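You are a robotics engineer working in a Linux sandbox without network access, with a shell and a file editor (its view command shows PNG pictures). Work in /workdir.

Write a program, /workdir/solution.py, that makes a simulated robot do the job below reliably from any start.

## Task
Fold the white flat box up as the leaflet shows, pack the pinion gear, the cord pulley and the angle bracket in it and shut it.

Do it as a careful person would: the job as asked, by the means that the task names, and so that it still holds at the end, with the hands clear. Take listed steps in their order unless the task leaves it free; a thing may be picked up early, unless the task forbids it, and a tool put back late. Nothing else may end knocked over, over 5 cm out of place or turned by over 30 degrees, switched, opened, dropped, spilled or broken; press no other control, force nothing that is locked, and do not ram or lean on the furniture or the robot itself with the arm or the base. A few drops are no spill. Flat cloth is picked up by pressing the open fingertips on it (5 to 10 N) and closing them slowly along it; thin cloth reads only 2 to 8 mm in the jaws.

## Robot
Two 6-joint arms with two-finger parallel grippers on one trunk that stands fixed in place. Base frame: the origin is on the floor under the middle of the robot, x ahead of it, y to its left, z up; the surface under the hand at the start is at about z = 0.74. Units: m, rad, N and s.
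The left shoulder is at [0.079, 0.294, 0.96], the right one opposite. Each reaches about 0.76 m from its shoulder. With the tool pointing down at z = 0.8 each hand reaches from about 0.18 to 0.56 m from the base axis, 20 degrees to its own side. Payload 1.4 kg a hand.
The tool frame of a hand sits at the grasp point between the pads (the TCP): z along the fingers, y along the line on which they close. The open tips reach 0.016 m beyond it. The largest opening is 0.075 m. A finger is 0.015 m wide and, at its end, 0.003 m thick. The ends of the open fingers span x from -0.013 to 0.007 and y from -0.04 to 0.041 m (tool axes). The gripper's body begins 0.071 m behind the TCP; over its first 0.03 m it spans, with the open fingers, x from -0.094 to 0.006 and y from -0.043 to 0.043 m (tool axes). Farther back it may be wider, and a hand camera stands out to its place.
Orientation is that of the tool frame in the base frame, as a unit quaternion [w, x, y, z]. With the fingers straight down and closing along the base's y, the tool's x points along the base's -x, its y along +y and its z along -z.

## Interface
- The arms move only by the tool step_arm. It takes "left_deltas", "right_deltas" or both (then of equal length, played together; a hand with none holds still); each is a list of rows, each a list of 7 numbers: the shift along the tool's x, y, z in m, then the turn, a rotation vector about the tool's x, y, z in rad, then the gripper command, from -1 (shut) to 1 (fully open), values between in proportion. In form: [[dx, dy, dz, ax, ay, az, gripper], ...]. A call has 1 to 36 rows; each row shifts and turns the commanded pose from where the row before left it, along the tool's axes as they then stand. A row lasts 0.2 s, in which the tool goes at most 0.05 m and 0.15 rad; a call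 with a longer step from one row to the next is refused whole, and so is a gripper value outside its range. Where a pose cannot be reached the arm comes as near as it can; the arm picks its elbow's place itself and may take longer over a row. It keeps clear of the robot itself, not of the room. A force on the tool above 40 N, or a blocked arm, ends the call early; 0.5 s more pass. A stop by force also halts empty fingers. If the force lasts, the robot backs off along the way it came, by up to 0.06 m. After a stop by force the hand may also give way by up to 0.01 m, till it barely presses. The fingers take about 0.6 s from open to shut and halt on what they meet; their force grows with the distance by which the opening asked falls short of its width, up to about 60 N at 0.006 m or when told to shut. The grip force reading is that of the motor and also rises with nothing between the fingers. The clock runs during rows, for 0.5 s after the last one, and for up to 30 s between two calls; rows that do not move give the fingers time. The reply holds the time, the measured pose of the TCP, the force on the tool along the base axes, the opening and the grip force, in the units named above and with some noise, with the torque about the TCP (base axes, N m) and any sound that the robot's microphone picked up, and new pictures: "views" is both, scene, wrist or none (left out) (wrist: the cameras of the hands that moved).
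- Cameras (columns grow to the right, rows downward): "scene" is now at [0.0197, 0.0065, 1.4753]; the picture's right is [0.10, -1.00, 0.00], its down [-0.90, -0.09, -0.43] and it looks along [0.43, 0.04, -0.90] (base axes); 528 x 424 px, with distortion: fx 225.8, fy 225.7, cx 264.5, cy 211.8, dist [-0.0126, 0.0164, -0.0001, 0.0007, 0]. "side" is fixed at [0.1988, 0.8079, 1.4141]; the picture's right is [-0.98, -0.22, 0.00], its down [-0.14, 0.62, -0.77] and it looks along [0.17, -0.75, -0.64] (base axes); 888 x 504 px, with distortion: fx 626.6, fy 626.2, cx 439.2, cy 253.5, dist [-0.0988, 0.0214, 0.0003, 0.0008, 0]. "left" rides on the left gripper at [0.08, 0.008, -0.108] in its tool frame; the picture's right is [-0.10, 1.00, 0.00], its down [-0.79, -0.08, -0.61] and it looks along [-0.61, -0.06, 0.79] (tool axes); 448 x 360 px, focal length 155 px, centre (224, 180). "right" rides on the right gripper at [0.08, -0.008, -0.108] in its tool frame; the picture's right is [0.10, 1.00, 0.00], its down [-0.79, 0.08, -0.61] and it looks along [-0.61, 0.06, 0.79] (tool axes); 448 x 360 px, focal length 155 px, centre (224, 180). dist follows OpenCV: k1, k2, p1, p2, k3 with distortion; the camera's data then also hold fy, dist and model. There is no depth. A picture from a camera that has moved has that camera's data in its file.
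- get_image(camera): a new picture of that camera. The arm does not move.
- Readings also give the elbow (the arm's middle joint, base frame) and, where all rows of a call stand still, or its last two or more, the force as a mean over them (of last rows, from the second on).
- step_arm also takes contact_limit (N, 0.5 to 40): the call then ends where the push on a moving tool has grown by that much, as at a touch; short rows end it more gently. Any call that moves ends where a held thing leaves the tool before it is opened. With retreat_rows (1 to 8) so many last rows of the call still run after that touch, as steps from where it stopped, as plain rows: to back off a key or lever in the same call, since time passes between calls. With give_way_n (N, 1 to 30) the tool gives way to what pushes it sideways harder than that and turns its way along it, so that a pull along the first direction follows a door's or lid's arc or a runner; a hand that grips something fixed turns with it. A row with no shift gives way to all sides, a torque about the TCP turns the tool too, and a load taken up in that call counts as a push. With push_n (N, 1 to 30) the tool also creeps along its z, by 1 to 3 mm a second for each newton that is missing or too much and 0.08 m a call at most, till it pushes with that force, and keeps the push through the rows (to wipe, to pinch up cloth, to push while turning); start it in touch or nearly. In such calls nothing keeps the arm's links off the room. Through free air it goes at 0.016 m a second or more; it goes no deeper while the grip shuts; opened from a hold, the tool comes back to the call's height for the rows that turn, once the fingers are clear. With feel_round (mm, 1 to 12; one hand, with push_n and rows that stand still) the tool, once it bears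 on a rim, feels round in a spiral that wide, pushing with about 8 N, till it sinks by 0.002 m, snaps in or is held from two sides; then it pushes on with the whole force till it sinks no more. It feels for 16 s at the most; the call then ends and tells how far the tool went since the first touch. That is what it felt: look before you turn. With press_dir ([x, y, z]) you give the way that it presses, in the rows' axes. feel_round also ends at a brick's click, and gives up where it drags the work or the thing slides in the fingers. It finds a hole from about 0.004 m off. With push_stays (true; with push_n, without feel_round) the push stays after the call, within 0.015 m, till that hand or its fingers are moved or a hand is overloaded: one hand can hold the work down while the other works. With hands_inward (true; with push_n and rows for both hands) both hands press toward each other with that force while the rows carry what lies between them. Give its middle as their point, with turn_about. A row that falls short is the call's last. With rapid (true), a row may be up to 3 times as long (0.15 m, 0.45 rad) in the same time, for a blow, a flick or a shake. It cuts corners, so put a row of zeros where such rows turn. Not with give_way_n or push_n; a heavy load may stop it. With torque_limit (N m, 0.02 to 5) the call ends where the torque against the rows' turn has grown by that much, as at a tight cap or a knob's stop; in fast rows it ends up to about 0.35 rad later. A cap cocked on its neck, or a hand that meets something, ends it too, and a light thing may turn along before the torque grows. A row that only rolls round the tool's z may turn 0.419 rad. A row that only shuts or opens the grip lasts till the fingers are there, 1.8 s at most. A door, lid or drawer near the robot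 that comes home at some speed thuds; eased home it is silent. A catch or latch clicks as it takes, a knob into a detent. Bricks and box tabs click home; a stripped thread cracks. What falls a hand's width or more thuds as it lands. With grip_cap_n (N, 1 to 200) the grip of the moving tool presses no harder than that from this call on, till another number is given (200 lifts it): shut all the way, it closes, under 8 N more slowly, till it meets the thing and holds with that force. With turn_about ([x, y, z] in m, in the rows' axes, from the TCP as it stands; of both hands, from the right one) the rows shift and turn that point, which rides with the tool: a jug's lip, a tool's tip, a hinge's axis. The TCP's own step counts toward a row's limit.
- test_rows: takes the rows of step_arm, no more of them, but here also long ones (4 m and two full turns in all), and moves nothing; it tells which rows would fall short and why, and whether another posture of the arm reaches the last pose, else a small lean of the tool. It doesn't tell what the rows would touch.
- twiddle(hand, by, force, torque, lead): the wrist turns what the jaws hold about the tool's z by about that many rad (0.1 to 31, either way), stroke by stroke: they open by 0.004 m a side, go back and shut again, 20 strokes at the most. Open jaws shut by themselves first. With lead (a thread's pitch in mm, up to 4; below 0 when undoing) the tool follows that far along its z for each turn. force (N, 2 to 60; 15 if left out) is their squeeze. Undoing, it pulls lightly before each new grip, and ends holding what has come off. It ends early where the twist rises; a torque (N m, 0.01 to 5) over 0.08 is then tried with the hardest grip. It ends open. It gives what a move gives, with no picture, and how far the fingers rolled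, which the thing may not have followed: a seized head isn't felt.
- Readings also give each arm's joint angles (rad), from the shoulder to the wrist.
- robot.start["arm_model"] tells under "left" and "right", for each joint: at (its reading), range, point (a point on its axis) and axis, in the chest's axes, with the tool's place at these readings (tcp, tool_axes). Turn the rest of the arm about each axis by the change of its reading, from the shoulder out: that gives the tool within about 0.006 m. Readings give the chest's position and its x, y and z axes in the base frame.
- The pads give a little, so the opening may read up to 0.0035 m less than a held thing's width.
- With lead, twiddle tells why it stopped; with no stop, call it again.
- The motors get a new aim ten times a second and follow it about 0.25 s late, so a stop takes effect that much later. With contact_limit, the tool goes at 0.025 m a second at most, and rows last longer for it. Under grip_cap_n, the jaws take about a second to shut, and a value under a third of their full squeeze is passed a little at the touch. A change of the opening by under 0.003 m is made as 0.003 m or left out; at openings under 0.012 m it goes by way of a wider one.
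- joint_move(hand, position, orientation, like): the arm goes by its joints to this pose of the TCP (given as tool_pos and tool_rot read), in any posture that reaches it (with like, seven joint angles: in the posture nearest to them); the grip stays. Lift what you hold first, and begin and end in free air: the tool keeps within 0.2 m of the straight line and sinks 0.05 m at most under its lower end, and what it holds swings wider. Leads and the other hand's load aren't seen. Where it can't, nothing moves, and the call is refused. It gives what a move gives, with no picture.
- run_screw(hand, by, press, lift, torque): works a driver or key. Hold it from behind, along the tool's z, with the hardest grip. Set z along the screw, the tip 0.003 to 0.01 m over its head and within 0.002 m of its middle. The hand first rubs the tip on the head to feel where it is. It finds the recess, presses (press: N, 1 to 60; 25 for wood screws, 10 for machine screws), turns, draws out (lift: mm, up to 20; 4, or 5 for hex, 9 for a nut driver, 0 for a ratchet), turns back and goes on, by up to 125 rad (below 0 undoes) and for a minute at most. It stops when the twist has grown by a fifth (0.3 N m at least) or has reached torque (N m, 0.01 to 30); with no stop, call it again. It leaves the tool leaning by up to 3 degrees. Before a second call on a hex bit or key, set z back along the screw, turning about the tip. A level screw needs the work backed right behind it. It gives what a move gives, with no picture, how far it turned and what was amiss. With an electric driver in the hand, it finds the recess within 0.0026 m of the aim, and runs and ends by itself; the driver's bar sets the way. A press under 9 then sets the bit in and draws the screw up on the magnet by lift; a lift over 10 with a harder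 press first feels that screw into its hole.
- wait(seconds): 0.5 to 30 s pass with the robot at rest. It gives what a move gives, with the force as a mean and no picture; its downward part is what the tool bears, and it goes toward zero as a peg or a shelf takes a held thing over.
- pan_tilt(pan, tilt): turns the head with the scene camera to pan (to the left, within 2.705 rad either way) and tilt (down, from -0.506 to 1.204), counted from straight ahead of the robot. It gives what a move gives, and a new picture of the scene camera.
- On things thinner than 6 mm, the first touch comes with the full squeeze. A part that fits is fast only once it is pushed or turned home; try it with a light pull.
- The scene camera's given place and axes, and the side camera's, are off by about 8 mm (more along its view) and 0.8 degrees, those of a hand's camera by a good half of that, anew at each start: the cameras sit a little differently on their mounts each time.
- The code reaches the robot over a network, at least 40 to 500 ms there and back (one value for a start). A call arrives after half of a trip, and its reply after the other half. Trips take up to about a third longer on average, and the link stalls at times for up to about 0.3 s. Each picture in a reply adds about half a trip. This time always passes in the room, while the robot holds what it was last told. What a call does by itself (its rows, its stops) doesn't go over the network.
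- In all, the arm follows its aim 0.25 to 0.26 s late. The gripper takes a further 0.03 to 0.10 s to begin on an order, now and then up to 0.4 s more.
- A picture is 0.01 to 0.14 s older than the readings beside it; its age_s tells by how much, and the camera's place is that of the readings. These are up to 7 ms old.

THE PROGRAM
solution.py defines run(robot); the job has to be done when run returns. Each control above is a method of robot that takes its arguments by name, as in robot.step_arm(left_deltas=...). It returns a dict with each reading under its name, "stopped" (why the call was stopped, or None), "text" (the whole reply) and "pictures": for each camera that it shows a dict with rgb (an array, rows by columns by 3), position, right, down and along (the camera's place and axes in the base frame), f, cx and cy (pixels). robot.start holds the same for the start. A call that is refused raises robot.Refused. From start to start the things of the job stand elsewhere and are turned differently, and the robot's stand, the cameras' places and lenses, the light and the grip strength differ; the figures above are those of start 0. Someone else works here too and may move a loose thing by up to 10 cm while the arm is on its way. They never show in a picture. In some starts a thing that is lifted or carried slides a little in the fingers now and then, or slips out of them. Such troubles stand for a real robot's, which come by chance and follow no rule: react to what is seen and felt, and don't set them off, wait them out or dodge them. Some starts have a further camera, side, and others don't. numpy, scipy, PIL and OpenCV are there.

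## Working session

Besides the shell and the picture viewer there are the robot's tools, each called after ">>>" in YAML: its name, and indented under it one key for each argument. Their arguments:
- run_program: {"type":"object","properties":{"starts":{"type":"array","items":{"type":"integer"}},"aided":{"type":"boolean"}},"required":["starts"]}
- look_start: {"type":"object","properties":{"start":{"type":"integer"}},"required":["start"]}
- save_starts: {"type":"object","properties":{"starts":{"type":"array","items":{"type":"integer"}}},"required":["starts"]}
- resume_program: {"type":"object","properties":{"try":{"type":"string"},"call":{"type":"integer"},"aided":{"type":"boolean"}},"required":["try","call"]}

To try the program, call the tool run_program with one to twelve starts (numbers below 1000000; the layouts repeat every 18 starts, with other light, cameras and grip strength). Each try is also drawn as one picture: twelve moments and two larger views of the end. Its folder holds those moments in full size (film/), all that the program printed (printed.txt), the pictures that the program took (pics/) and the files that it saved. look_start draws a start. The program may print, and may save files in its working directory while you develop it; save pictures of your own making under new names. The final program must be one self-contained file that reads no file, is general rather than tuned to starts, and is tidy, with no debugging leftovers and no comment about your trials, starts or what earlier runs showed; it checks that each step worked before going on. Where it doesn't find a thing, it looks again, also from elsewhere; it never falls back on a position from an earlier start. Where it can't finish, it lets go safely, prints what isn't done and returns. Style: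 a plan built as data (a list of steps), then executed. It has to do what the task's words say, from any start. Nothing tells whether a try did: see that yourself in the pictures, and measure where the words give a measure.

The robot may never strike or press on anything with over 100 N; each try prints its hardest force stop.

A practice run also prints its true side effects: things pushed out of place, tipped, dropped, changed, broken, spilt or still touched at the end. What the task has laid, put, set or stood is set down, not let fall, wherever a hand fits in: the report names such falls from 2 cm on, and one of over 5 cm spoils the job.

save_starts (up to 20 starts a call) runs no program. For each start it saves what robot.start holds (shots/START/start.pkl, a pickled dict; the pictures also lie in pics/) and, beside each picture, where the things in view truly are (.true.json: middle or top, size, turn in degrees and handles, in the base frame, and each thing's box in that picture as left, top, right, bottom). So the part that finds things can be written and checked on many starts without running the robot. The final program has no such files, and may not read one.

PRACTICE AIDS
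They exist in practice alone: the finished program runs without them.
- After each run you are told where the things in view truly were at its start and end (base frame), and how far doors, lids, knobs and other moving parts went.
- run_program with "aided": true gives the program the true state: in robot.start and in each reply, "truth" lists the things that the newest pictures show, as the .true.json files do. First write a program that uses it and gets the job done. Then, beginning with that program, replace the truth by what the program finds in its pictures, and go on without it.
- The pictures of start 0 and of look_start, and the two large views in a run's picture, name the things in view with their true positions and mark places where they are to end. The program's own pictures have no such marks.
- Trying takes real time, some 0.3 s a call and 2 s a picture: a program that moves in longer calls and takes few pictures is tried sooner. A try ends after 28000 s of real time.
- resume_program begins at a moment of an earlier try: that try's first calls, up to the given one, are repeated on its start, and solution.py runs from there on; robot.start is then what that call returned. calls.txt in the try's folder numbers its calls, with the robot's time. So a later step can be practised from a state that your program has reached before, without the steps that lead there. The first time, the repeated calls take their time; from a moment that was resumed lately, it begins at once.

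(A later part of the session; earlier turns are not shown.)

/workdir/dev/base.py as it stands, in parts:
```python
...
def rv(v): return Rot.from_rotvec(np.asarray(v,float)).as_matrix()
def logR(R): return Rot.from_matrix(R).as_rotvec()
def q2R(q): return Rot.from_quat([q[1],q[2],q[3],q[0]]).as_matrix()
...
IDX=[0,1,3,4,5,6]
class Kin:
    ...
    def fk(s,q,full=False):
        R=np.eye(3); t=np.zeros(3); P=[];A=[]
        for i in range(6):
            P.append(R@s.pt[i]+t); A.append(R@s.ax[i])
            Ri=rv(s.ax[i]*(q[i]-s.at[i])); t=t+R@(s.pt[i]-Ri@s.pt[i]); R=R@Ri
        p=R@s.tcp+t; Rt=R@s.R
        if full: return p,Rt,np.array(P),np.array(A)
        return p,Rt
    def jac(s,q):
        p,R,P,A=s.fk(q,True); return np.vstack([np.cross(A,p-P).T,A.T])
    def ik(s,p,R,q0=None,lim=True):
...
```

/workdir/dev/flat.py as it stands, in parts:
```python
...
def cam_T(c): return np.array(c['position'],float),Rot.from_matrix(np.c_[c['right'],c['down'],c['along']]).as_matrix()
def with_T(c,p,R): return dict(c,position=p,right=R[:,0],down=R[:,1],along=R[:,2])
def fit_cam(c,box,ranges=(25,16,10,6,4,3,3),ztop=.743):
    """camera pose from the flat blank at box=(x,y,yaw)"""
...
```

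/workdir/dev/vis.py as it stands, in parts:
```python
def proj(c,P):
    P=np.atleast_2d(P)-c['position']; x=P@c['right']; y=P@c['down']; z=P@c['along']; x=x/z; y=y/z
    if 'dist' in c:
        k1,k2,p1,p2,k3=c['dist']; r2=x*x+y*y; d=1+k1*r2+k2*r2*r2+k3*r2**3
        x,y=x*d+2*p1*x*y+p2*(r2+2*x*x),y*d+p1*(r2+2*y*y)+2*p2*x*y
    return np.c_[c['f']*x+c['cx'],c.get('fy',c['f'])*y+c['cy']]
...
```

>>> run_program:
  starts: [9,4]
  aided: true

```text
start 9: the program ran to its end; ended at 200 s after 138 calls; force stops 0; side effects: none; picture: runs/004_start9/film.png
truly, at the start (base frame, m): white flat box middle [0.38, -0.029, 0.741], turned -101.0 degrees; pinion gear middle [0.405, 0.187, 0.751], turned -20.0 degrees; white flat box inside top [0.382, -0.03, 0.743], turned -101.0 degrees; cord pulley middle [0.406, -0.218, 0.75], turned -96.0 degrees; angle bracket middle [0.34, -0.349, 0.751], turned -107.0 degrees; white flat box right side middle [0.36, -0.132, 0.741], turned to 0.0 degrees (shut 90.0, open 0.0); white flat box right front ear middle [0.279, -0.116, 0.741], turned to 0.0 degrees (shut 90.0, open 0.0); white flat box inner wall middle [0.258, -0.005, 0.741], turned to 0.0 degrees (shut 90.0, open 0.0); white flat box wall top middle [0.279, -0.009, 0.741], turned to -0.0 degrees (shut 90.0, open 0.0); white flat box front wall middle [0.3, -0.013, 0.741], turned to -0.0 degrees (shut 90.0, open 0.0); white flat box left front ear middle [0.32, 0.09, 0.741], turned to 0.0 degrees (shut 90.0, open 0.0); white flat box right back ear middle [0.439, -0.148, 0.741], turned to 0.0 degrees (shut 90.0, open 0.0); white flat box left side middle [0.401, 0.074, 0.741], turned to 0.0 degrees (shut 90.0, open 0.0); white flat box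 right lid wing middle [0.518, -0.154, 0.741], turned to 0.0 degrees (shut 90.0, open 0.0); white flat box back wall middle [0.46, -0.045, 0.741], turned to -0.0 degrees (shut 90.0, open 0.0); white flat box left back ear middle [0.479, 0.058, 0.741], turned to 0.0 degrees (shut 90.0, open 0.0)
truly, at the end (base frame, m): white flat box middle [0.381, -0.027, 0.742], turned -101.0 degrees; pinion gear middle [0.405, 0.187, 0.751], turned -20.0 degrees; white flat box inside top [0.383, -0.028, 0.743], turned -101.0 degrees; cord pulley middle [0.406, -0.218, 0.75], turned -96.0 degrees; angle bracket middle [0.34, -0.349, 0.751], turned -107.0 degrees; white flat box left side middle [0.402, 0.076, 0.742], turned to 0.0 degrees (shut 90.0, open 0.0); white flat box left back ear middle [0.481, 0.059, 0.742], turned to 0.0 degrees (shut 90.0, open 0.0); white flat box left front ear middle [0.322, 0.092, 0.742], turned to 0.0 degrees (shut 90.0, open 0.0); white flat box back wall middle [0.461, -0.044, 0.742], turned to 0.0 degrees (shut 90.0, open 0.0); white flat box left lid wing middle [0.557, 0.034, 0.742], turned to 0.0 degrees (shut 90.0, open 0.0); white flat box front wall middle [0.302, -0.011, 0.742], turned to 0.0 degrees (shut 90.0, open 0.0); white flat box wall top middle [0.28, -0.007, 0.742], turned to -0.0 degrees (shut 90.0, open 0.0); white flat box lid middle [0.535, -0.059, 0.741], turned to -0.0 degrees (shut 90.0, open 0.0); white flat box right back ear middle [0.439, -0.146, 0.742], turned to 0.0 degrees (shut 90.0, open 0.0); white flat box right side middle [0.36, -0.131, 0.742], turned to 0.0 degrees (shut 90.0, open 0.0); white flat box inner wall middle [0.259, -0.003, 0.742], turned to -0.0 degrees (shut 90.0, open 0.0)
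truly, parts that move: white flat box right side turns from 90 (shut) to 0 (open) degrees: 0 at the start, 0 to 0 on the way, 0 at the end; white flat box right front ear turns from 90 (shut) to 0 (open) degrees: 0 at the start, 0 to 0 on the way, 0 at the end; white flat box inner wall turns from 90 (shut) to 0 (open) degrees: 0 at the start, 0 to 0 on the way, -0 at the end; white flat box wall top turns from 90 (shut) to 0 (open) degrees: -0 at the start, -0 to -0 on the way, -0 at the end; white flat box front wall turns from 90 (shut) to 0 (open) degrees: -0 at the start, -0 to -0 on the way, 0 at the end; white flat box left front ear turns from 90 (shut) to 0 (open) degrees: 0 at the start, 0 to 0 on the way, 0 at the end; white flat box right back ear turns from 90 (shut) to 0 (open) degrees: 0 at the start, 0 to 0 on the way, 0 at the end; white flat box left side turns from 90 (shut) to 0 (open) degrees: 0 at the start, 0 to 0 on the way, 0 at the end
and 0.052 rad)']
   !!  ['right hand out of reach, approached as far as the arm can: row 1 (row 1: the arm would meet the other arm; short by 0.01 m and 0.122 rad)']
   !!  ['right hand out of reach, approached as far as the arm can: row 2 (row 2: the arm would meet the other arm; short by 0.01 m and 0.105 rad)']
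   !!  ['right hand out of reach, approached as far as the arm can: row 1 (row 1: the arm would meet the other arm; short by 0.006 m and 0.07 rad)']
   !!  ['right hand out of reach, approached as far as the arm can: row 1 (row 1: the arm would meet the other arm; short by 0.03 m and 0.052 rad)']
   !!  ['right hand out of reach, approached as far as the arm can: row 6 (row 6: the arm would meet the other arm; short by 0.003 m and 0.105 rad)']
   !!  ['right hand out of reach, approached as far as the arm can: row 4 (row 4: the arm would meet the other arm; short by 0.014 m and 0.017 rad)']
   !!  ['right hand out of reach, approached as far as the arm can: row 8 (row 8: joint 6 at its end (1 is at the shoulder); short by 0.012 m and 0.122 rad)']
118 t178            r p[ 0.3921 -0.1886  0.8224] e_mm[ -37.9 -119.6   52.4] e_deg[ 6.1  4.2 -2.8] F[ 0.8 -0.3  0.8] w0.0 gf46.2
120 t180            r p[ 0.3909 -0.1874  0.8118] e_mm[ -39.1 -118.4   51.8] e_deg[ 6.1  4.2 -2.8] F[-0.3  0.2  1. ] w0.0 gf46.7
122 t182            r p[ 0.3907 -0.1872  0.8071] e_mm[ -39.3 -118.2   52.1] e_deg[ 6.1  4.2 -2.8] F[0.7 0.3 1.2] w0.0 gf46.3
124 t184            r p[ 0.3903 -0.1873  0.8016] e_mm[ -39.7 -118.3   51.6] e_deg[ 6.1  4.2 -2.8] F[0.5 0.1 1.3] w0.0 gf45.9
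126 t186            r p[ 0.3899 -0.1863  0.7972] e_mm[ -40.1 -117.3   52.2] e_deg[ 6.1  4.2 -2.7] F[ 0.2 -0.1  0.9] w0.0 gf45.8
128 t188            r p[ 0.3888 -0.1853  0.7925] e_mm[ -41.2 -116.3   52.5] e_deg[ 5.9  4.2 -2.8] F[-0.3 -0.2  0.6] w0.0 gf45.7
130 t190            r p[ 0.3892 -0.1847  0.7875] e_mm[ -40.8 -115.7   52.5] e_deg[ 6.1  4.2 -2.8] F[0.2 0.3 0.5] w0.0 gf46.2
132 t192            r p[ 0.3856 -0.186   0.789 ] e_mm[ -44.4 -117.    44. ] e_deg[ 5.7  5.1 -2.9] F[-0.5  0.1 -0.1] w0.0 gf46.1
134 t195            r p[ 0.3821 -0.1881  0.7941] e_mm[ -47.9 -119.1   39.1] e_deg[ 5.3  6.  -3.1] F[-0.1  0.4 -1.6] w0.0 gf46.2
136 t197            r p[ 0.3839 -0.1885  0.8097] e_mm[ -46.1 -119.5   39.7] e_deg[ 5.4  6.  -3.2] F[-1.   0.  -1.5] w0.0 gf45.7
   !!  ['right hand out of reach, approached as far as the arm can: row 8 (row 8: joint 4 at its end (1 is at the shoulder); short by 0.012 m and 0.0 rad)']

start 4: the program ran to its end; ended at 193 s after 138 calls; force stops 0; side effects: none; picture: runs/004_start4/film.png
truly, at the start (base frame, m): white flat box middle [0.367, 0.046, 0.741], turned -106.0 degrees; pinion gear middle [0.262, 0.26, 0.751], turned 154.0 degrees; white flat box inside top [0.368, 0.045, 0.743], turned -106.0 degrees; cord pulley middle [0.373, -0.184, 0.75], turned 93.0 degrees; angle bracket middle [0.271, -0.148, 0.751], turned 12.0 degrees; white flat box left side middle [0.396, 0.147, 0.741], turned to 0.0 degrees (shut 90.0, open 0.0); white flat box left front ear middle [0.318, 0.169, 0.741], turned to 0.0 degrees (shut 90.0, open 0.0); white flat box left back ear middle [0.473, 0.124, 0.741], turned to 0.0 degrees (shut 90.0, open 0.0); white flat box front wall middle [0.289, 0.068, 0.741], turned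 to -0.0 degrees (shut 90.0, open 0.0); white flat box wall top middle [0.268, 0.075, 0.741], turned to -0.0 degrees (shut 90.0, open 0.0); white flat box inner wall middle [0.247, 0.081, 0.741], turned to 0.0 degrees (shut 90.0, open 0.0); white flat box back wall middle [0.445, 0.023, 0.741], turned to -0.0 degrees (shut 90.0, open 0.0); white flat box right side middle [0.337, -0.055, 0.741], turned to 0.0 degrees (shut 90.0, open 0.0); white flat box right front ear middle [0.259, -0.032, 0.741], turned to 0.0 degrees (shut 90.0, open 0.0); white flat box left lid wing middle [0.547, 0.092, 0.741], turned to 0.0 degrees (shut 90.0, open 0.0); white flat box right back ear middle [0.414, -0.078, 0.741], turned to 0.0 degrees (shut 90.0, open 0.0)
truly, at the end (base frame, m): white flat box middle [0.367, 0.046, 0.742], turned -106.0 degrees; pinion gear middle [0.262, 0.26, 0.751], turned 154.0 degrees; white flat box inside top [0.368, 0.045, 0.743], turned -106.0 degrees; cord pulley middle [0.373, -0.184, 0.75], turned 93.0 degrees; angle bracket middle [0.271, -0.148, 0.751], turned 12.0 degrees; white flat box back wall middle [0.445, 0.023, 0.742], turned to 0.0 degrees (shut 90.0, open 0.0); white flat box right back ear middle [0.414, -0.078, 0.742], turned to 0.0 degrees (shut 90.0, open 0.0); white flat box lid middle [0.517, 0.001, 0.742], turned to -0.0 degrees (shut 90.0, open 0.0); white flat box right side middle [0.337, -0.055, 0.742], turned to 0.0 degrees (shut 90.0, open 0.0); white flat box right lid wing middle [0.493, -0.091, 0.742], turned to 0.0 degrees (shut 90.0, open 0.0); white flat box left back ear middle [0.473, 0.124, 0.742], turned to 0.0 degrees (shut 90.0, open 0.0); white flat box left side middle [0.396, 0.147, 0.742], turned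 to 0.0 degrees (shut 90.0, open 0.0); white flat box front wall middle [0.289, 0.068, 0.742], turned to 0.0 degrees (shut 90.0, open 0.0); white flat box left lid wing middle [0.547, 0.092, 0.742], turned to 0.0 degrees (shut 90.0, open 0.0); white flat box right front ear middle [0.258, -0.032, 0.742], turned to 0.0 degrees (shut 90.0, open 0.0); white flat box wall top middle [0.268, 0.075, 0.742], turned to -0.0 degrees (shut 90.0, open 0.0)
truly, parts that move: white flat box left side turns from 90 (shut) to 0 (open) degrees: 0 at the start, 0 to 0 on the way, 0 at the end; white flat box left front ear turns from 90 (shut) to 0 (open) degrees: 0 at the start, 0 to 0 on the way, 0 at the end; white flat box left back ear turns from 90 (shut) to 0 (open) degrees: 0 at the start, 0 to 0 on the way, 0 at the end; white flat box front wall turns from 90 (shut) to 0 (open) degrees: -0 at the start, -0 to -0 on the way, 0 at the end; white flat box wall top turns from 90 (shut) to 0 (open) degrees: -0 at the start, -0 to -0 on the way, -0 at the end; white flat box inner wall turns from 90 (shut) to 0 (open) degrees: 0 at the start, 0 to 0 on the way, -0 at the end; white flat box back wall turns from 90 (shut) to 0 (open) degrees: -0 at the start, -0 to -0 on the way, 0 at the end; white flat box right side turns from 90 (shut) to 0 (open) degrees: 0 at the start, 0 to 0 on the way, 0 at the end
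 49 t75            l p[0.4194 0.0854 0.7764] e_mm[ 2.4 -0.6  6.4] e_deg[-0.5 -0.9  0. ] F[ 0.1 -0.3  0.9] w0.0 gf40.0
 51 t77            l p[0.42   0.0849 0.7672] e_mm[ 3.  -1.1  7.2] e_deg[-0.6 -1.   0. ] F[-0.7  0.6  0.7] w0.0 gf40.4
 53 t79            l p[0.4195 0.0852 0.7613] e_mm[ 2.5 -0.8  6.3] e_deg[-0.4 -0.8  0. ] F[ 0.1 -0.5  1.1] w0.0 gf40.5
 55 t80            l p[0.4201 0.0851 0.7584] e_mm[ 3.1 -0.9  8.4] e_deg[-0.5 -0.9  0. ] F[-0.4  0.3  1.9] w0.0 gf40.3
 57 t82            l p[0.4203 0.0851 0.7579] e_mm[ 3.3 -0.9 12.9] e_deg[-0.5 -0.9  0. ] F[-1.2  0.7  4.2] w0.0 gf39.9
 59 t84            l p[0.4201 0.0851 0.7575] e_mm[ 3.1 -0.9 17.5] e_deg[-0.5 -0.9  0. ] F[-1.4  1.3  5.8] w0.0 gf40.3
 61 t85            l p[0.42   0.0849 0.7571] e_mm[ 3.  -1.1 22.1] e_deg[-0.5 -0.9  0. ] F[-0.5  0.6  8.2] w0.0 gf40.7
 63 t87            l p[0.4201 0.085  0.7579] e_mm[ 3.1 -1.  12.9] e_deg[-0.5 -0.9  0. ] F[-0.3 -0.9  5.7] w0.0 gf40.8
 65 t89            l p[0.42   0.0854 0.7587] e_mm[ 3.  -0.6  3.7] e_deg[-0.5 -0.9  0. ] F[ 1.  -0.4  2.9] w0.0 gf40.4
 67 t91            l p[0.414  0.0879 0.7614] e_mm[-3.   1.9 -8.6] e_deg[ 0.4  0.5 -0.1] F[ 2.4 -1.2 -0.6] w0.0 gf40.6
118 t175            r p[0.4195 0.0092 0.7786] e_mm[2.5 3.2 8.6] e_deg[ 1.  -0.6 -0.4] F[0.4 1.1 0. ] w0.0 gf43.2
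120 t177            r p[0.4189 0.0094 0.7692] e_mm[1.9 3.4 9.2] e_deg[ 0.9 -0.5 -0.4] F[-0.4 -1.2  0.2] w0.0 gf43.9
122 t179            r p[0.4186 0.0089 0.762 ] e_mm[1.6 2.9 7. ] e_deg[ 0.9 -0.4 -0.4] F[0.7 0.3 1.4] w0.0 gf43.4
124 t180            r p[0.4187 0.0088 0.7607] e_mm[ 1.7  2.8 10.7] e_deg[ 0.9 -0.4 -0.4] F[1.5 2.1 4.2] w0.0 gf43.3
126 t182            r p[0.4185 0.009  0.7604] e_mm[ 1.5  3.  15.4] e_deg[ 0.9 -0.4 -0.4] F[1.3 1.8 4.9] w0.0 gf43.8
128 t184            r p[0.4185 0.0089 0.7602] e_mm[ 1.5  2.9 20.2] e_deg[ 0.9 -0.4 -0.4] F[1.1 0.9 7.2] w0.0 gf43.8
130 t185            r p[0.4185 0.0089 0.76  ] e_mm[ 1.5  2.9 25. ] e_deg[ 0.9 -0.4 -0.4] F[0.7 0.9 8.9] w0.0 gf43.6
132 t187            r p[0.4184 0.009  0.7606] e_mm[ 1.4  3.  15.6] e_deg[ 0.9 -0.4 -0.4] F[2.7 2.5 5. ] w0.0 gf43.2
134 t189            r p[0.4186 0.0087 0.7608] e_mm[1.6 2.7 5.8] e_deg[ 0.9 -0.4 -0.4] F[0.4 0.9 2. ] w0.0 gf44.0
136 t191            r p[0.4148 0.0047 0.7629] e_mm[-2.2 -1.3 -7.1] e_deg[ 0.   0.6 -0.4] F[0.2 0.2 0. ] w0.0 gf43.8
   !!  ['right hand out of reach, approached as far as the arm can: row 5 (row 5: joint 4 at its end (1 is at the shoulder); short by 0.009 m and 0.0 rad)']
```

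```bash
cd /workdir; cat > tmp/cal1.py <<'E'
for f in ('base','vis','flat'): exec(open(f'dev/{f}.py').read())
import json,glob,warnings; warnings.simplefilter('ignore')
D={}
for run,s in (('004_start9',9),('004_start4',4)):
    st=pickle.load(open(f'shots/{s}/start.pkl','rb'))
    for h in ('left','right'):
        L=[];E=np.eye(3);dt=np.zeros(3)
        for fn in sorted(glob.glob(f'runs/{run}/c*{h[0]}.pkl')):
            d=pickle.load(open(fn,'rb')); c=d['pic']; b=[t for t in d['truth'] if t['name']=='white flat box']
            if not b: continue
            b=b[0]; box=(*b['centre'][:2],b['yaw'])
            p,R=cam_T(c); best=None
            for EE,dd in ((np.eye(3),np.zeros(3)),(E,dt)):
                f=fit_cam(with_T(c,p+dd,EE@R),box)
                if f and (best is None or f['n']>best['n']): best=f
            f=best
            if f and f['n']>50 and f['rms']<.35:
                E=f['R']@R.T; dt=f['p']-p
                L.append(dict(fn=fn,f=f,c={k:v for k,v in c.items() if k!='rgb'},r=d['r'],box=box))
        D[run,h]=(Kin(st['arm_model'][h]).__dict__,L); print(run,h,len(L),[l['f']['n'] for l in L])
pickle.dump(D,open('tmp/cal.pkl','wb'))
E
python3 tmp/cal1.py
cat > tmp/cal2.py <<'E'
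for f in ('base','vis','flat'): exec(open(f'dev/{f}.py').read())
from scipy.optimize import least_squares
D=pickle.load(open('tmp/cal.pkl','rb'))
for (run,h),(kd,L) in D.items():
    k=Kin.__new__(Kin); k.__dict__=kd
    L=[l for l in L if l['box']==L[0]['box'] and int(l['fn'][-7:-5])%32<24]
    e=[]
    for l in L:
        l['q0']=np.array(l['r'][h+'_joint angles'])[IDX]; p,R=k.fk(l['q0']); l['p']=np.array(l['r'][h+'_tool_pos']); l['R']=q2R(l['r'][h+'_tool_rot'])
        e.append(np.r_[(p-l['p'])*1e3,np.degrees(logR(R@l['R'].T))]); pc,Rc=cam_T(l['c']); l['m']=(l['R'].T@(pc-l['p']),l['R'].T@Rc)
        l['q'],_=k.ik(l['p'],l['R'],l['q0'],lim=False)
    print(run,h,len(L),'fk err',np.abs(e).max(0),'mount',np.mean([l['m'][0] for l in L],0),np.std([l['m'][0] for l in L],0),logR(L[0]['m'][1]))
    m=(np.mean([l['m'][0] for l in L],0),Rot.from_matrix([l['m'][1] for l in L]).mean().as_matrix())
    def grav(q):
        p,R,P,A=k.fk(q,True); ms=[(1,.5*(P[1]+P[2]),1.47),(2,.5*(P[2]+P[3]),.98),(3,.5*(P[3]+P[4]),.47),(4,P[5],.4),(5,p+R@[-.044,0,-.08],.6)]
        return np.array([sum(A[j]@np.cross(c-P[j],[0,0,-9.81*w]) for i,c,w in ms if i>=j) for j in range(6)])
    for l in L: l['g']=grav(l['q'])
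    for mode in ('off','off+grav','off+grav+base'):
        def res(x,out=False):
            r=[];o=[]
            for l in L:
                q=l['q']+x[:6]
                if 'grav' in mode: q=q+x[15:21]*l['g']
                p,R=k.fk(q); pc=p+R@(m[0]+x[6:9]); Rc=R@rv(x[9:12])@m[1]
                if 'base' in mode: B=rv(x[24:27]); pc=B@(pc-k.pt[0])+k.pt[0]+x[21:24]; Rc=B@Rc
                B=rv([0,0,x[14]]); C=np.r_[l['box'][:2],.74]; pc=B@(pc-C)+C+[x[12],x[13],0]; Rc=B@Rc
                v=np.r_[pc-l['f']['p'],logR(Rc@l['f']['R'].T)]; S=np.linalg.inv(l['f']['A'])*.5**2+np.diag([.0003]*3+[.001]*3)**2
                r+=list(np.linalg.solve(np.linalg.cholesky(S),v)); E=l['f']['R']@Rc.T; o.append(np.r_[1e3*(l['f']['p']+E@(p-pc)-p),np.degrees(v[3:])])
            if out: return np.array(o)
            return np.r_[r,x/np.r_[[.05]*6,[.006]*3,[.01]*3,.0005,.0005,.005,[.02]*6,[.005]*3,[.01]*3]]
        x=least_squares(res,np.zeros(27),x_scale=.01,loss='soft_l1').x; o=res(x,True)
        print('  ',mode,'rms',np.round(o.std(0),2),'dq',np.round(np.degrees(x[:6]),1),'cam',np.round(x[6:9]*1e3,1),np.round(np.degrees(x[9:12]),1),'flex',np.round(np.degrees(x[15:21]),2),np.round(x[21:24]*1e3,1),np.round(np.degrees(x[24:]),1))
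E
python3 tmp/cal2.py
```

```text
004_start9 left 32 [201, 202, 156, 135, 228, 192, 229, 214, 193, 208, 195, 192, 201, 156, 191, 192, 225, 212, 196, 218, 193, 200, 185, 170, 166, 165, 162, 164, 165, 167, 163, 168]
004_start9 right 31 [197, 206, 212, 210, 218, 189, 196, 143, 204, 196, 162, 214, 170, 221, 227, 220, 235, 197, 181, 216, 193, 181, 175, 170, 167, 159, 156, 152, 146, 144, 167]
004_start4 left 32 [184, 200, 155, 160, 128, 145, 223, 162, 221, 159, 194, 168, 195, 173, 180, 188, 159, 175, 192, 222, 202, 193, 123, 118, 114, 111, 111, 111, 112, 111, 111, 111]
004_start4 right 32 [167, 137, 111, 198, 212, 197, 200, 167, 169, 213, 199, 149, 203, 162, 208, 204, 155, 181, 196, 213, 186, 134, 137, 136, 125, 128, 128, 127, 125, 124, 125, 129]
004_start9 left 24 fk err [0.7349 0.4277 0.6953 0.1221 0.1159 0.1223] mount [ 0.0809  0.0074 -0.1065] [0.0007 0.0013 0.0004] [-0.4966 -0.5469  1.6031]
   off rms [0.92 0.99 0.47 0.28 0.23 0.15] dq [ 0.4 -0.1  0.5 -3.2  0.7  0.9] cam [ 3.  -0.4 -2.5] [-0.3 -0.1 -0. ] flex [0. 0. 0. 0. 0. 0.] [0. 0. 0.] [0. 0. 0.]
   off+grav rms [0.8  0.98 0.46 0.16 0.1  0.15] dq [ 0.7 -1.8  0.4 -3.   0.8  1.1] cam [ 2.6 -0.8  1.2] [-0.2  0.  -0. ] flex [-0.    0.08  0.1   0.74  1.66  0.  ] [0. 0. 0.] [0. 0. 0.]
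   off+grav+base rms [0.78 0.92 0.41 0.16 0.1  0.15] dq [ 0.3 -1.1  0.  -3.   0.8  1. ] cam [ 2.5 -0.7  1.5] [-0.2  0.  -0. ] flex [-0.    0.06  0.12  0.75  1.7   0.  ] [-10.2  -0.9   1.2] [-0.2 -0.1 -0. ]
004_start9 right 23 fk err [0.5784 0.5584 0.4509 0.1631 0.1796 0.1657] mount [ 0.0797 -0.0082 -0.1086] [0.0003 0.0003 0.0002] [-0.5347 -0.4834  1.4145]
   off rms [1.02 0.79 0.77 0.16 0.22 0.14] dq [-0.7 -0.8  1.4 -1.3 -1.8 -1.5] cam [-4.5  0.3 -3.1] [ 0.2  0.7 -0.1] flex [0. 0. 0. 0. 0. 0.] [0. 0. 0.] [0. 0. 0.]
   off+grav rms [0.84 0.78 0.57 0.16 0.11 0.15] dq [-0.8 -1.3  0.7 -0.8 -1.7 -1.8] cam [-4.4  0.3 -0.5] [ 0.1  0.6 -0.1] flex [-0.    0.06  0.04  0.96  0.21  0.01] [0. 0. 0.] [0. 0. 0.]
   off+grav+base rms [0.82 0.73 0.55 0.15 0.13 0.13] dq [-0.3 -0.7  0.8 -1.1 -1.8 -1.6] cam [-4.3  0.1  0.7] [ 0.   0.6 -0.1] flex [-0.    0.08  0.08  1.05  1.43  0.01] [ 3.7 -2.   1.7] [ 0.2 -0.7 -0. ]
004_start4 left 24 fk err [0.4469 0.6498 0.6251 0.1833 0.1076 0.182 ] mount [ 0.0801  0.0069 -0.1069] [0.0007 0.0007 0.0003] [-0.4996 -0.55    1.6022]
   off rms [0.79 1.1  0.42 0.21 0.21 0.19] dq [-0.9 -0.2  1.1  2.1 -1.3  1.2] cam [ 1.5 -2.4 -6.1] [-0.5 -0.8  0. ] flex [0. 0. 0. 0. 0. 0.] [0. 0. 0.] [0. 0. 0.]
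   off+grav rms [0.69 1.01 0.39 0.18 0.16 0.18] dq [-0.9 -0.5  0.3  2.4 -1.4  1.2] cam [ 1.5 -2.7 -4.2] [-0.5 -0.8  0. ] flex [0.   0.01 0.13 0.66 0.55 0.  ] [0. 0. 0.] [0. 0. 0.]
   off+grav+base rms [0.58 0.93 0.38 0.19 0.16 0.18] dq [-0.9  0.2  0.5  2.4 -1.4  1.2] cam [ 1.6 -2.7 -4.3] [-0.5 -0.7  0. ] flex [-0.    0.03  0.11  0.7   1.4   0.  ] [15.5 -1.9 -1.3] [-0.6 -0.9  0. ]
004_start4 right 24 fk err [0.4977 0.5115 0.711  0.1344 0.1905 0.14  ] mount [ 0.0795 -0.0079 -0.1082] [0.0002 0.0004 0.0002] [-0.5312 -0.4842  1.4148]
   off rms [0.8  1.1  0.71 0.23 0.21 0.18] dq [-0.1 -0.3  1.1 -0.7  0.6 -4.1] cam [ 0.7 -3.  -3.9] [ 0.1 -0.3 -0. ] flex [0. 0. 0. 0. 0. 0.] [0. 0. 0.] [0. 0. 0.]
   off+grav rms [0.71 1.   0.77 0.24 0.1  0.17] dq [-0.1 -0.6 -0.5 -0.5  0.6 -4.1] cam [ 0.3 -3.1 -2.2] [ 0.2 -0.3 -0. ] flex [ 0.    0.02  0.28  0.72  0.1  -0.  ] [0. 0. 0.] [0. 0. 0.]
   off+grav+base rms [0.7  0.73 0.57 0.18 0.1  0.16] dq [ 0.3 -0.3  0.8 -0.5  0.1 -3.6] cam [ 0.4 -4.  -1.8] [ 0.  -0.3 -0. ] flex [-0.    0.06  0.06  0.88  1.25 -0.01] [ 5.8  0.7 -1.5] [ 0.3 -1.3  0. ]
```

```bash
cd /workdir; cat > tmp/t.py <<'E'
exec(open('dev/base.py').read())
for run,s in (('004_start9',9),('004_start4',4)):
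  st=pickle.load(open(f'shots/{s}/start.pkl','rb')); log=pickle.load(open(f'runs/{run}/log.pkl','rb'))
  for h in ('left','right'):
    k=Kin(st['arm_model'][h]); X=[];Y=[];G=[]; last=None
    for r in log:
        if h+' hand out of' in r['text']: break
        if last is not None and np.allclose(last,r['cmd'][h][0]): continue
        last=r['cmd'][h][0]
        q0=np.array(r[h+'_joint angles'])[IDX]; q,_=k.ik(np.array(r[h+'_tool_pos']),q2R(r[h+'_tool_rot']),q0,lim=False); qc,e=k.ik(*r['cmd'][h],q,lim=False)
        X.append(q-qc); Y.append(k.jac(q).T@np.r_[r[h+'_ft_force'],r[h+'_wrist_torque']])
    X=np.array(X);Y=np.array(Y); print(run,h,len(X))
    if len(X)<10: continue
    for j in range(6):
        a,b=np.polyfit(X[:,j],Y[:,j],1); print('  j',j+1,'K %.1f off %.2f res %.3f'%(a,b,np.std(Y[:,j]-a*X[:,j]-b)),'dq deg',np.round(np.degrees(np.percentile(X[:22,j],[5,25,50,75,95])),2))
E
python3 tmp/t.py; grep -n '!!' runs/004_start9/printed.txt | head -4
```

```text
004_start9 left 24
  j 1 K 15.0 off -0.09 res 0.280 dq deg [-0.31 -0.23  0.04  0.15  0.22]
  j 2 K -10.8 off 0.13 res 0.367 dq deg [-1.41 -0.62 -0.08  0.72  1.05]
  j 3 K 34.5 off -0.03 res 0.585 dq deg [-0.72 -0.4  -0.12  0.73  1.92]
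  j 4 K -38.9 off 0.15 res 0.510 dq deg [-0.7  -0.2   0.17  0.45  0.73]
  j 5 K -0.1 off 0.02 res 0.075 dq deg [-0.65 -0.47  0.06  0.51  0.64]
  j 6 K 0.2 off -0.00 res 0.069 dq deg [-0.54 -0.37 -0.09  0.3   0.35]
004_start9 right 1
004_start4 left 38
  j 1 K 13.2 off 0.04 res 0.205 dq deg [-0.42 -0.29 -0.08  0.18  0.32]
  j 2 K 18.3 off -0.09 res 0.758 dq deg [-1.21 -0.87 -0.39  0.76  1.  ]
  j 3 K 46.8 off -0.26 res 0.544 dq deg [-0.61 -0.38  0.01  0.76  1.45]
  j 4 K -8.4 off 0.13 res 0.499 dq deg [-0.73 -0.34  0.07  0.45  0.65]
  j 5 K -0.3 off -0.00 res 0.099 dq deg [-0.87 -0.46  0.13  0.39  0.69]
  j 6 K 2.5 off 0.02 res 0.057 dq deg [-0.54 -0.33 -0.04  0.17  0.31]
004_start4 right 36
  j 1 K 16.8 off 0.05 res 0.279 dq deg [-0.34 -0.17 -0.04  0.16  0.25]
  j 2 K 27.7 off -0.22 res 1.081 dq deg [-1.41 -1.02  0.46  0.76  1.1 ]
  j 3 K 51.8 off -0.52 res 0.794 dq deg [-0.5  -0.39 -0.06  0.7   1.53]
  j 4 K -18.4 off -0.06 res 0.620 dq deg [-0.94 -0.5   0.1   0.34  0.47]
  j 5 K 4.3 off -0.03 res 0.094 dq deg [-0.71 -0.45 -0.04  0.15  0.29]
  j 6 K -1.6 off -0.00 res 0.063 dq deg [-0.75 -0.58 -0.08  0.44  0.73]
1:   !!  ['left hand out of reach, approached as far as the arm can: row 4 (row 4: joint 4 at its end (1 is at the shoulder); short by 0.003 m and 0.052 rad)']
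12:   !!  ['left hand out of reach, approached as far as the arm can: row 5 (row 5: joint 4 at its end (1 is at the shoulder); short by 0.021 m and 0.0 rad)']
13:   !!  ['left hand out of reach, approached as far as the arm can: row 6 (row 6: joint 4 at its end (1 is at the shoulder); short by 0.026 m and 0.052 rad)']
14:   !!  ['right hand out of reach, approached as far as the arm can: row 9 (row 9: the arm would meet the other arm; short by 0.022 m and 0.052 rad)']
```

```bash
cd /workdir; cat > tmp/t.py <<'E'
for f in ('base','vis','flat'): exec(open(f'dev/{f}.py').read())
out=[]
for s,h in ((9,'left'),(9,'right'),(4,'left'),(4,'right')):
    d=pickle.load(open(f'shots/{s}/start.pkl','rb')); c=d['pictures'][h]; p=np.array(d[h+'_tool_pos']);R=q2R(d[h+'_tool_rot'])
    x=proj(c,p+np.array([[.005,-.0385,.016],[.005,.0385,.016]])@R.T); print(x.ravel())
    im=c['rgb'][135:215,165:290,::-1]; im=(255*(im/255.)**.7).astype(np.uint8); im=cv2.resize(im,None,fx=6,fy=6,interpolation=cv2.INTER_NEAREST)
    for u in x: cv2.circle(im,(int((u[0]-165)*6),int((u[1]-135)*6)),3,(0,0,255),-1)
    out.append(im)
cv2.imwrite('tmp/a.png',np.vstack([np.hstack(out[:2]),np.hstack(out[2:])]))
E
python3 tmp/t.py
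```

```text
[181.2739 167.524  264.1914 160.5104]
[182.9472 158.0353 265.3977 165.0702]
[183.3072 167.5873 265.9742 160.574 ]
[182.2971 158.1089 264.7391 165.0214]
```

View /workdir/tmp/a.png

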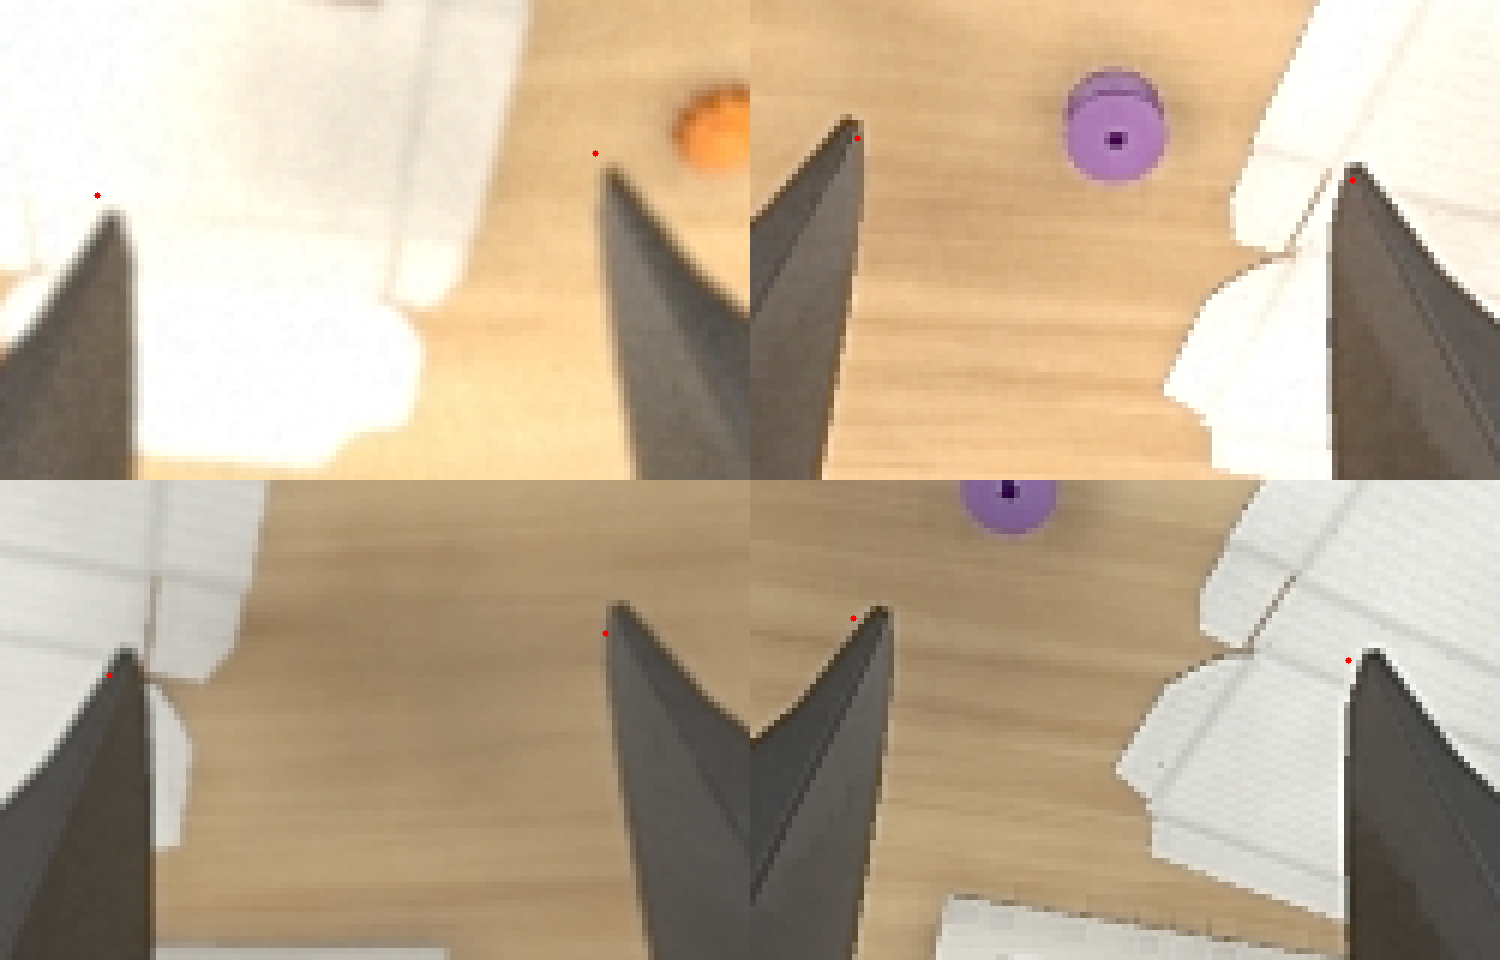

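```bash
cd /workdir; cat > tmp/t.py <<'E'
for f in ('base','vis','flat'): exec(open(f'dev/{f}.py').read())
import glob
for s in range(0,18,3):
  d=pickle.load(open(f'shots/{s}/start.pkl','rb'))
  for h in ('left','right'):
    c=d['pictures'][h]; p=np.array(d[h+'_tool_pos']);R=q2R(d[h+'_tool_rot']); pc,Rc=cam_T(c)
    k=Kin(d['arm_model'][h]); pk,Rk=k.fk(k.at)
    print(s,h[0],R.T@(pc-p),logR(R.T@Rc),'| model',Rk.T@(pc-pk),logR(Rk.T@Rc))
for h in ('left','right'):
  k=Kin(pickle.load(open(f'shots/4/start.pkl','rb'))['arm_model'][h])
  for fn in sorted(glob.glob(f'runs/004_start4/c*{h[0]}.pkl'))[:6]:
    d=pickle.load(open(fn,'rb')); c=d['pic'];r=d['r']; p=np.array(r[h+'_tool_pos']);R=q2R(r[h+'_tool_rot']); pc,Rc=cam_T(c)
    print(h[0],R.T@(pc-p),logR(R.T@Rc),c['age_s'])
E
python3 tmp/t.py
```

```text
0 l [ 0.0801  0.0065 -0.1062] [-0.4956 -0.548   1.6015] | model [ 0.0803  0.0061 -0.1064] [-0.4958 -0.5472  1.6023]
0 r [ 0.0797 -0.007  -0.1085] [-0.5318 -0.4835  1.4172] | model [ 0.08   -0.0073 -0.1085] [-0.5331 -0.4833  1.4163]
3 l [ 0.0813  0.0064 -0.1063] [-0.4994 -0.5498  1.6004] | model [ 0.0813  0.0064 -0.1063] [-0.4986 -0.5493  1.6025]
3 r [ 0.0797 -0.0075 -0.1087] [-0.5364 -0.4851  1.4157] | model [ 0.0797 -0.0075 -0.1086] [-0.5357 -0.4862  1.4162]
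6 l [ 0.0783  0.0065 -0.1065] [-0.5    -0.5475  1.6009] | model [ 0.0782  0.0066 -0.1064] [-0.4996 -0.5478  1.602 ]
6 r [ 0.0804 -0.0078 -0.1088] [-0.5373 -0.4851  1.4157] | model [ 0.0804 -0.0079 -0.1086] [-0.5366 -0.4843  1.416 ]
9 l [ 0.0805  0.009  -0.1064] [-0.4974 -0.546   1.6023] | model [ 0.0806  0.0091 -0.1062] [-0.4965 -0.5479  1.6023]
9 r [ 0.0793 -0.0082 -0.1084] [-0.5339 -0.4832  1.4146] | model [ 0.0793 -0.0081 -0.1084] [-0.5336 -0.4839  1.416 ]
12 l [ 0.0791  0.0091 -0.1068] [-0.4965 -0.5452  1.6   ] | model [ 0.0792  0.0093 -0.1067] [-0.4965 -0.5459  1.6007]
12 r [ 0.0796 -0.0081 -0.1087] [-0.5327 -0.482   1.4148] | model [ 0.0798 -0.0084 -0.1086] [-0.5339 -0.4828  1.4143]
15 l [ 0.0787  0.0085 -0.1065] [-0.4971 -0.547   1.5995] | model [ 0.0786  0.0083 -0.1064] [-0.4969 -0.5471  1.6015]
15 r [ 0.0803 -0.0083 -0.1083] [-0.5349 -0.4829  1.4141] | model [ 0.0802 -0.0082 -0.1084] [-0.534  -0.4832  1.4152]
l [ 0.0802  0.0064 -0.1071] [-0.4996 -0.55    1.6022] 0.035
l [ 0.0813  0.0086 -0.1066] [-0.4955 -0.5487  1.6017] 0.038
l [ 0.081   0.0078 -0.1068] [-0.4963 -0.5477  1.602 ] 0.045
l [ 0.0811  0.0074 -0.1065] [-0.4961 -0.5501  1.6022] 0.054
l [ 0.08    0.006  -0.1075] [-0.4987 -0.547   1.6013] 0.047
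l [ 0.0809  0.0084 -0.1067] [-0.4954 -0.5483  1.6031] 0.026
r [ 0.0796 -0.0083 -0.1081] [-0.5312 -0.4842  1.4148] 0.037
r [ 0.08   -0.0084 -0.1083] [-0.5323 -0.4825  1.4145] 0.023
r [ 0.0794 -0.0072 -0.1085] [-0.5329 -0.4862  1.4152] 0.038
r [ 0.0793 -0.0084 -0.1081] [-0.5317 -0.4823  1.4164] 0.025
r [ 0.0795 -0.008  -0.1082] [-0.532 -0.485  1.417] 0.041
r [ 0.0794 -0.0077 -0.1082] [-0.5312 -0.4843  1.4141] 0.038
```

```bash
cd /workdir; cat >> dev/flat.py <<'E'
def find_tip(rgb,guess):
    x0,y0=int(guess[0])-16,int(guess[1])-14
    g=cv2.resize(rgb[y0:y0+36,x0:x0+32].max(2).astype(np.float32),None,fx=4,fy=4,interpolation=cv2.INTER_CUBIC)
    dark=np.percentile(g[-24:],15); bg=np.median(g[:16])
    for it in range(2):
        m=(g<(dark+bg)/2).astype(np.uint8); n,lab=cv2.connectedComponents(m); row=lab[-1][lab[-1]>0]
        if not len(row) or bg<dark+30: return None
        m=lab==np.bincount(row).argmax(); ys,xs=np.nonzero(m); top=ys.min()
        if top<12: return None
        x=xs[ys<top+8].mean(); bg=np.median(g[top-12:top-6,max(0,int(x)-8):int(x)+8])
    if np.ptp(xs[ys<top+8])>28: return None
    return np.array([x0+(x+.5)/4,y0+top/4])
E
cat > tmp/cal3.py <<'E'
for f in ('base','vis','flat'): exec(open(f'dev/{f}.py').read())
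from scipy.optimize import least_squares
D=pickle.load(open('tmp/cal.pkl','rb'))
M={'left':(np.array([.08,.008,-.108]),rv([-0.4975,-0.548,1.6016])),'right':(np.array([.08,-.008,-.108]),rv([-0.5335,-0.4835,1.4152]))}
TIPS=np.array([[.005,-.0386,.016],[.005,.0386,.016]])
for (run,h),(kd,L) in D.items():
    k=Kin.__new__(Kin); k.__dict__=kd; m=M[h]; LL=L
    for l in L:
        l['q0']=np.array(l['r'][h+'_joint angles'])[IDX]; l['p']=np.array(l['r'][h+'_tool_pos']); l['R']=q2R(l['r'][h+'_tool_rot'])
        l['q'],_=k.ik(l['p'],l['R'],l['q0'],lim=False)
    L=[l for l in L if l['box']==L[0]['box'] and int(l['fn'][-7:-5])%32<24]
    st=pickle.load(open(f'shots/{run[-1]}/start.pkl','rb')); c0=st['pictures'][h]; gs=proj(with_T(c0,*m),TIPS)
    ims=[c0['rgb']]+([pickle.load(open(l['fn'],'rb'))['pic']['rgb'] for l in L[:20]] if h=='right' else [])
    T=[[find_tip(im,g) for g in gs] for im in ims]; T=np.array([t for t in T if t[0] is not None and t[1] is not None]); print(run,h,'tips',len(T),T.std(0).ravel()); T=np.median(T,0)
    def grav(q):
        p,R,P,A=k.fk(q,True); ms=[(1,.5*(P[1]+P[2]),1.47),(2,.5*(P[2]+P[3]),.98),(3,.5*(P[3]+P[4]),.47),(4,P[5],.4),(5,p+R@[-.044,0,-.08],.6)]
        return np.array([sum(A[j]@np.cross(c-P[j],[0,0,-9.81*w]) for i,c,w in ms if i>=j) for j in range(6)])
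    for l in LL: l['g']=grav(l['q'])
    F0=np.radians([0,.07,.1,.8,1.,0])
    for mode,sub in (('',L),('tip',L),('tip',L[:4])):
        def res(x,out=None):
            r=[];o=[]
            for l in (out or sub):
                q=l['q']+x[:6]+(F0+x[15:21])*l['g']
                p,R=k.fk(q); pc=p+R@(m[0]+x[6:9]); Rc=R@rv(x[9:12])@m[1]
                B=rv([0,0,x[14]]); C=np.r_[l['box'][:2],.74]; pc=B@(pc-C)+C+[x[12],x[13],0]; Rc=B@Rc
                v=np.r_[pc-l['f']['p'],logR(Rc@l['f']['R'].T)]; S=np.linalg.inv(l['f']['A'])*.5**2+np.diag([.0005]*3+[.002]*3)**2
                r+=list(np.linalg.solve(np.linalg.cholesky(S),v)); E=l['f']['R']@Rc.T; tip=p+R@[0,0,.016]; o.append(np.r_[1e3*(l['f']['p']+E@(tip-pc)-tip),np.degrees(v[3:]),tip[2]*1e3,l['r'][h+'_ft_force'][2]])
            if out: return np.array(o)
            if mode: r+=list(((proj(with_T(c0,m[0]+x[6:9],rv(x[9:12])@m[1]),TIPS)-T)/.2).ravel())
            return np.r_[r,x/np.r_[.02,.02,.02,.05,.05,.05,[.004]*3,[.01]*3,.0005,.0005,.005,np.radians([.01,.04,.05,.3,.5,.01])]]
        x=least_squares(res,np.zeros(21),x_scale=.01,loss='soft_l1').x; o=res(x,L)
        print('  ',mode,len(sub),'rms',np.round(np.sqrt((o**2).mean(0))[:6],2),'dq',np.round(np.degrees(x[:6]),1),'cam',np.round(x[6:9]*1e3,1),np.round(np.degrees(x[9:12]),1),'tipres',np.round((proj(with_T(c0,m[0]+x[6:9],rv(x[9:12])@m[1]),TIPS)-T).ravel(),1))
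        if len(sub)>5 and mode and 'start4' in run: print(np.round(res(x,LL[-10:]),1))
E
python3 tmp/cal3.py
```

```text
004_start9 left tips 1 [0. 0. 0. 0.]
    24 rms [0.79 1.01 0.45 0.15 0.1  0.15] dq [ 0.6 -1.6  0.3 -3.   0.7  1. ] cam [ 3.6 -1.2  2.5] [-0.2  0.1  0. ] tipres [ 0.2  0.2 -1.   0.6]
   tip 24 rms [0.75 1.06 0.48 0.15 0.1  0.15] dq [ 0.6 -1.7  0.3 -3.   0.7  1.1] cam [ 3.2 -1.1  2.6] [-0.2  0.1  0.2] tipres [ 0.2 -0.  -0.8  0.3]
   tip 4 rms [1.44 2.03 2.04 0.19 0.15 0.16] dq [ 1.2 -3.1  2.  -3.2  1.   1.5] cam [ 2.6 -1.1  3.8] [-0.2 -0.   0.2] tipres [ 0.1 -0.1 -0.2  0.1]
004_start9 right tips 17 [0.0533 0.106  0.1102 0.1765]
    23 rms [0.77 0.8  0.55 0.16 0.11 0.14] dq [-0.8 -1.1  0.3 -0.8 -1.7 -1.6] cam [-4.6  0.1 -1. ] [ 0.1  0.6 -0.1] tipres [1.3 1.1 0.3 0.9]
   tip 23 rms [0.8  0.81 0.55 0.16 0.1  0.14] dq [-0.8 -1.2  0.5 -0.9 -1.7 -1.8] cam [-5.1  0.7 -1.7] [0.2 0.6 0.1] tipres [ 0.9  0.3 -0.1 -0. ]
   tip 4 rms [2.13 1.09 0.9  0.25 0.6  0.25] dq [-0.9 -0.5 -0.7  0.3 -1.5 -2. ] cam [-4.7  0.2  0.6] [-0.1 -0.  -0.2] tipres [ 0.  0. -0. -0.]
004_start4 left tips 1 [0. 0. 0. 0.]
    24 rms [0.73 0.98 0.4  0.18 0.16 0.18] dq [-0.9 -0.3  0.2  2.5 -1.3  1.2] cam [ 1.7 -3.8 -2.9] [-0.5 -0.8  0.1] tipres [ 0.1  0.6 -1.3  0.9]
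   tip 24 rms [0.74 1.08 0.41 0.18 0.16 0.18] dq [-1.  -0.4  0.2  2.4 -1.3  1.2] cam [ 1.2 -4.  -3.1] [-0.5 -0.8  0. ] tipres [ 0.2  0.  -1.2  0.4]
[[ -0.6  -0.1   0.3   0.   -0.1   0.2 761.5   0.9]
 [ -0.5  -0.1   0.6  -0.1  -0.1   0.2 752.3   0.7]
 [ -0.8   0.1   0.4  -0.1  -0.1   0.2 746.5   1.1]
 [ -0.8  -0.1   0.7  -0.1  -0.1   0.2 743.6   1.9]
 [ -1.   -0.1   1.2  -0.1  -0.1   0.2 743.1   4.2]
 [ -0.7  -0.1   1.5  -0.   -0.1   0.2 742.7   5.8]
 [ -0.6   0.    1.8  -0.   -0.1   0.2 742.3   8.2]
 [ -0.8  -0.    1.   -0.   -0.1   0.2 743.1   5.7]
 [ -0.6  -0.4   0.2   0.   -0.1   0.2 743.9   2.9]
 [  0.1   0.1  -0.8   0.1   0.    0.1 746.9  -0.6]]
   tip 4 rms [2.96 1.77 1.23 0.26 0.32 0.21] dq [-1.8  1.6 -2.1  3.3 -1.4  1.2] cam [-0.3 -4.6 -1.1] [-0.6 -0.7  0.1] tipres [-0.1 -0.   0.   0.1]
004_start4 right tips 20 [0.7697 0.5993 0.2992 0.2902]
    24 rms [0.76 1.02 0.78 0.25 0.12 0.18] dq [-0.  -0.5  0.  -0.4  0.6 -4. ] cam [-0.2 -3.1 -2. ] [ 0.2 -0.3  0. ] tipres [ 0.5  1.2 -0.3  1.1]
   tip 24 rms [0.82 1.1  0.76 0.24 0.13 0.18] dq [-0.  -0.5  0.1 -0.5  0.7 -4.1] cam [-0.8 -2.8 -2.5] [ 0.2 -0.3  0.1] tipres [ 0.4  0.4 -0.3  0.1]
[[  0.5  -1.6  -0.   -0.3  -0.1   0.3 762.    0. ]
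 [  0.6  -1.7   0.   -0.2  -0.    0.3 752.6   0.2]
 [  1.   -1.5  -0.   -0.3   0.    0.3 745.4   1.4]
 [  0.4  -1.5   0.2  -0.2   0.1   0.3 744.1   4.2]
 [  0.6  -1.6   0.5  -0.2   0.1   0.3 743.8   4.9]
 [  0.7  -1.5   0.6  -0.2   0.1   0.3 743.6   7.2]
 [  0.7  -1.5   0.8  -0.2   0.1   0.3 743.4   8.9]
 [  0.8  -1.6   0.2  -0.2   0.1   0.3 744.    5. ]
 [  0.6  -1.3  -0.   -0.2   0.1   0.3 744.2   2. ]
 [  0.5  -0.8  -1.   -0.3   0.2   0.1 746.3   0. ]]
   tip 4 rms [1.19 1.34 1.09 0.26 0.18 0.29] dq [-0.2 -0.8 -0.1 -0.3  0.5 -4.1] cam [-1.8 -2.9 -1.5] [ 0.2 -0.2 -0. ] tipres [ 0.  0. -0.  0.]
```

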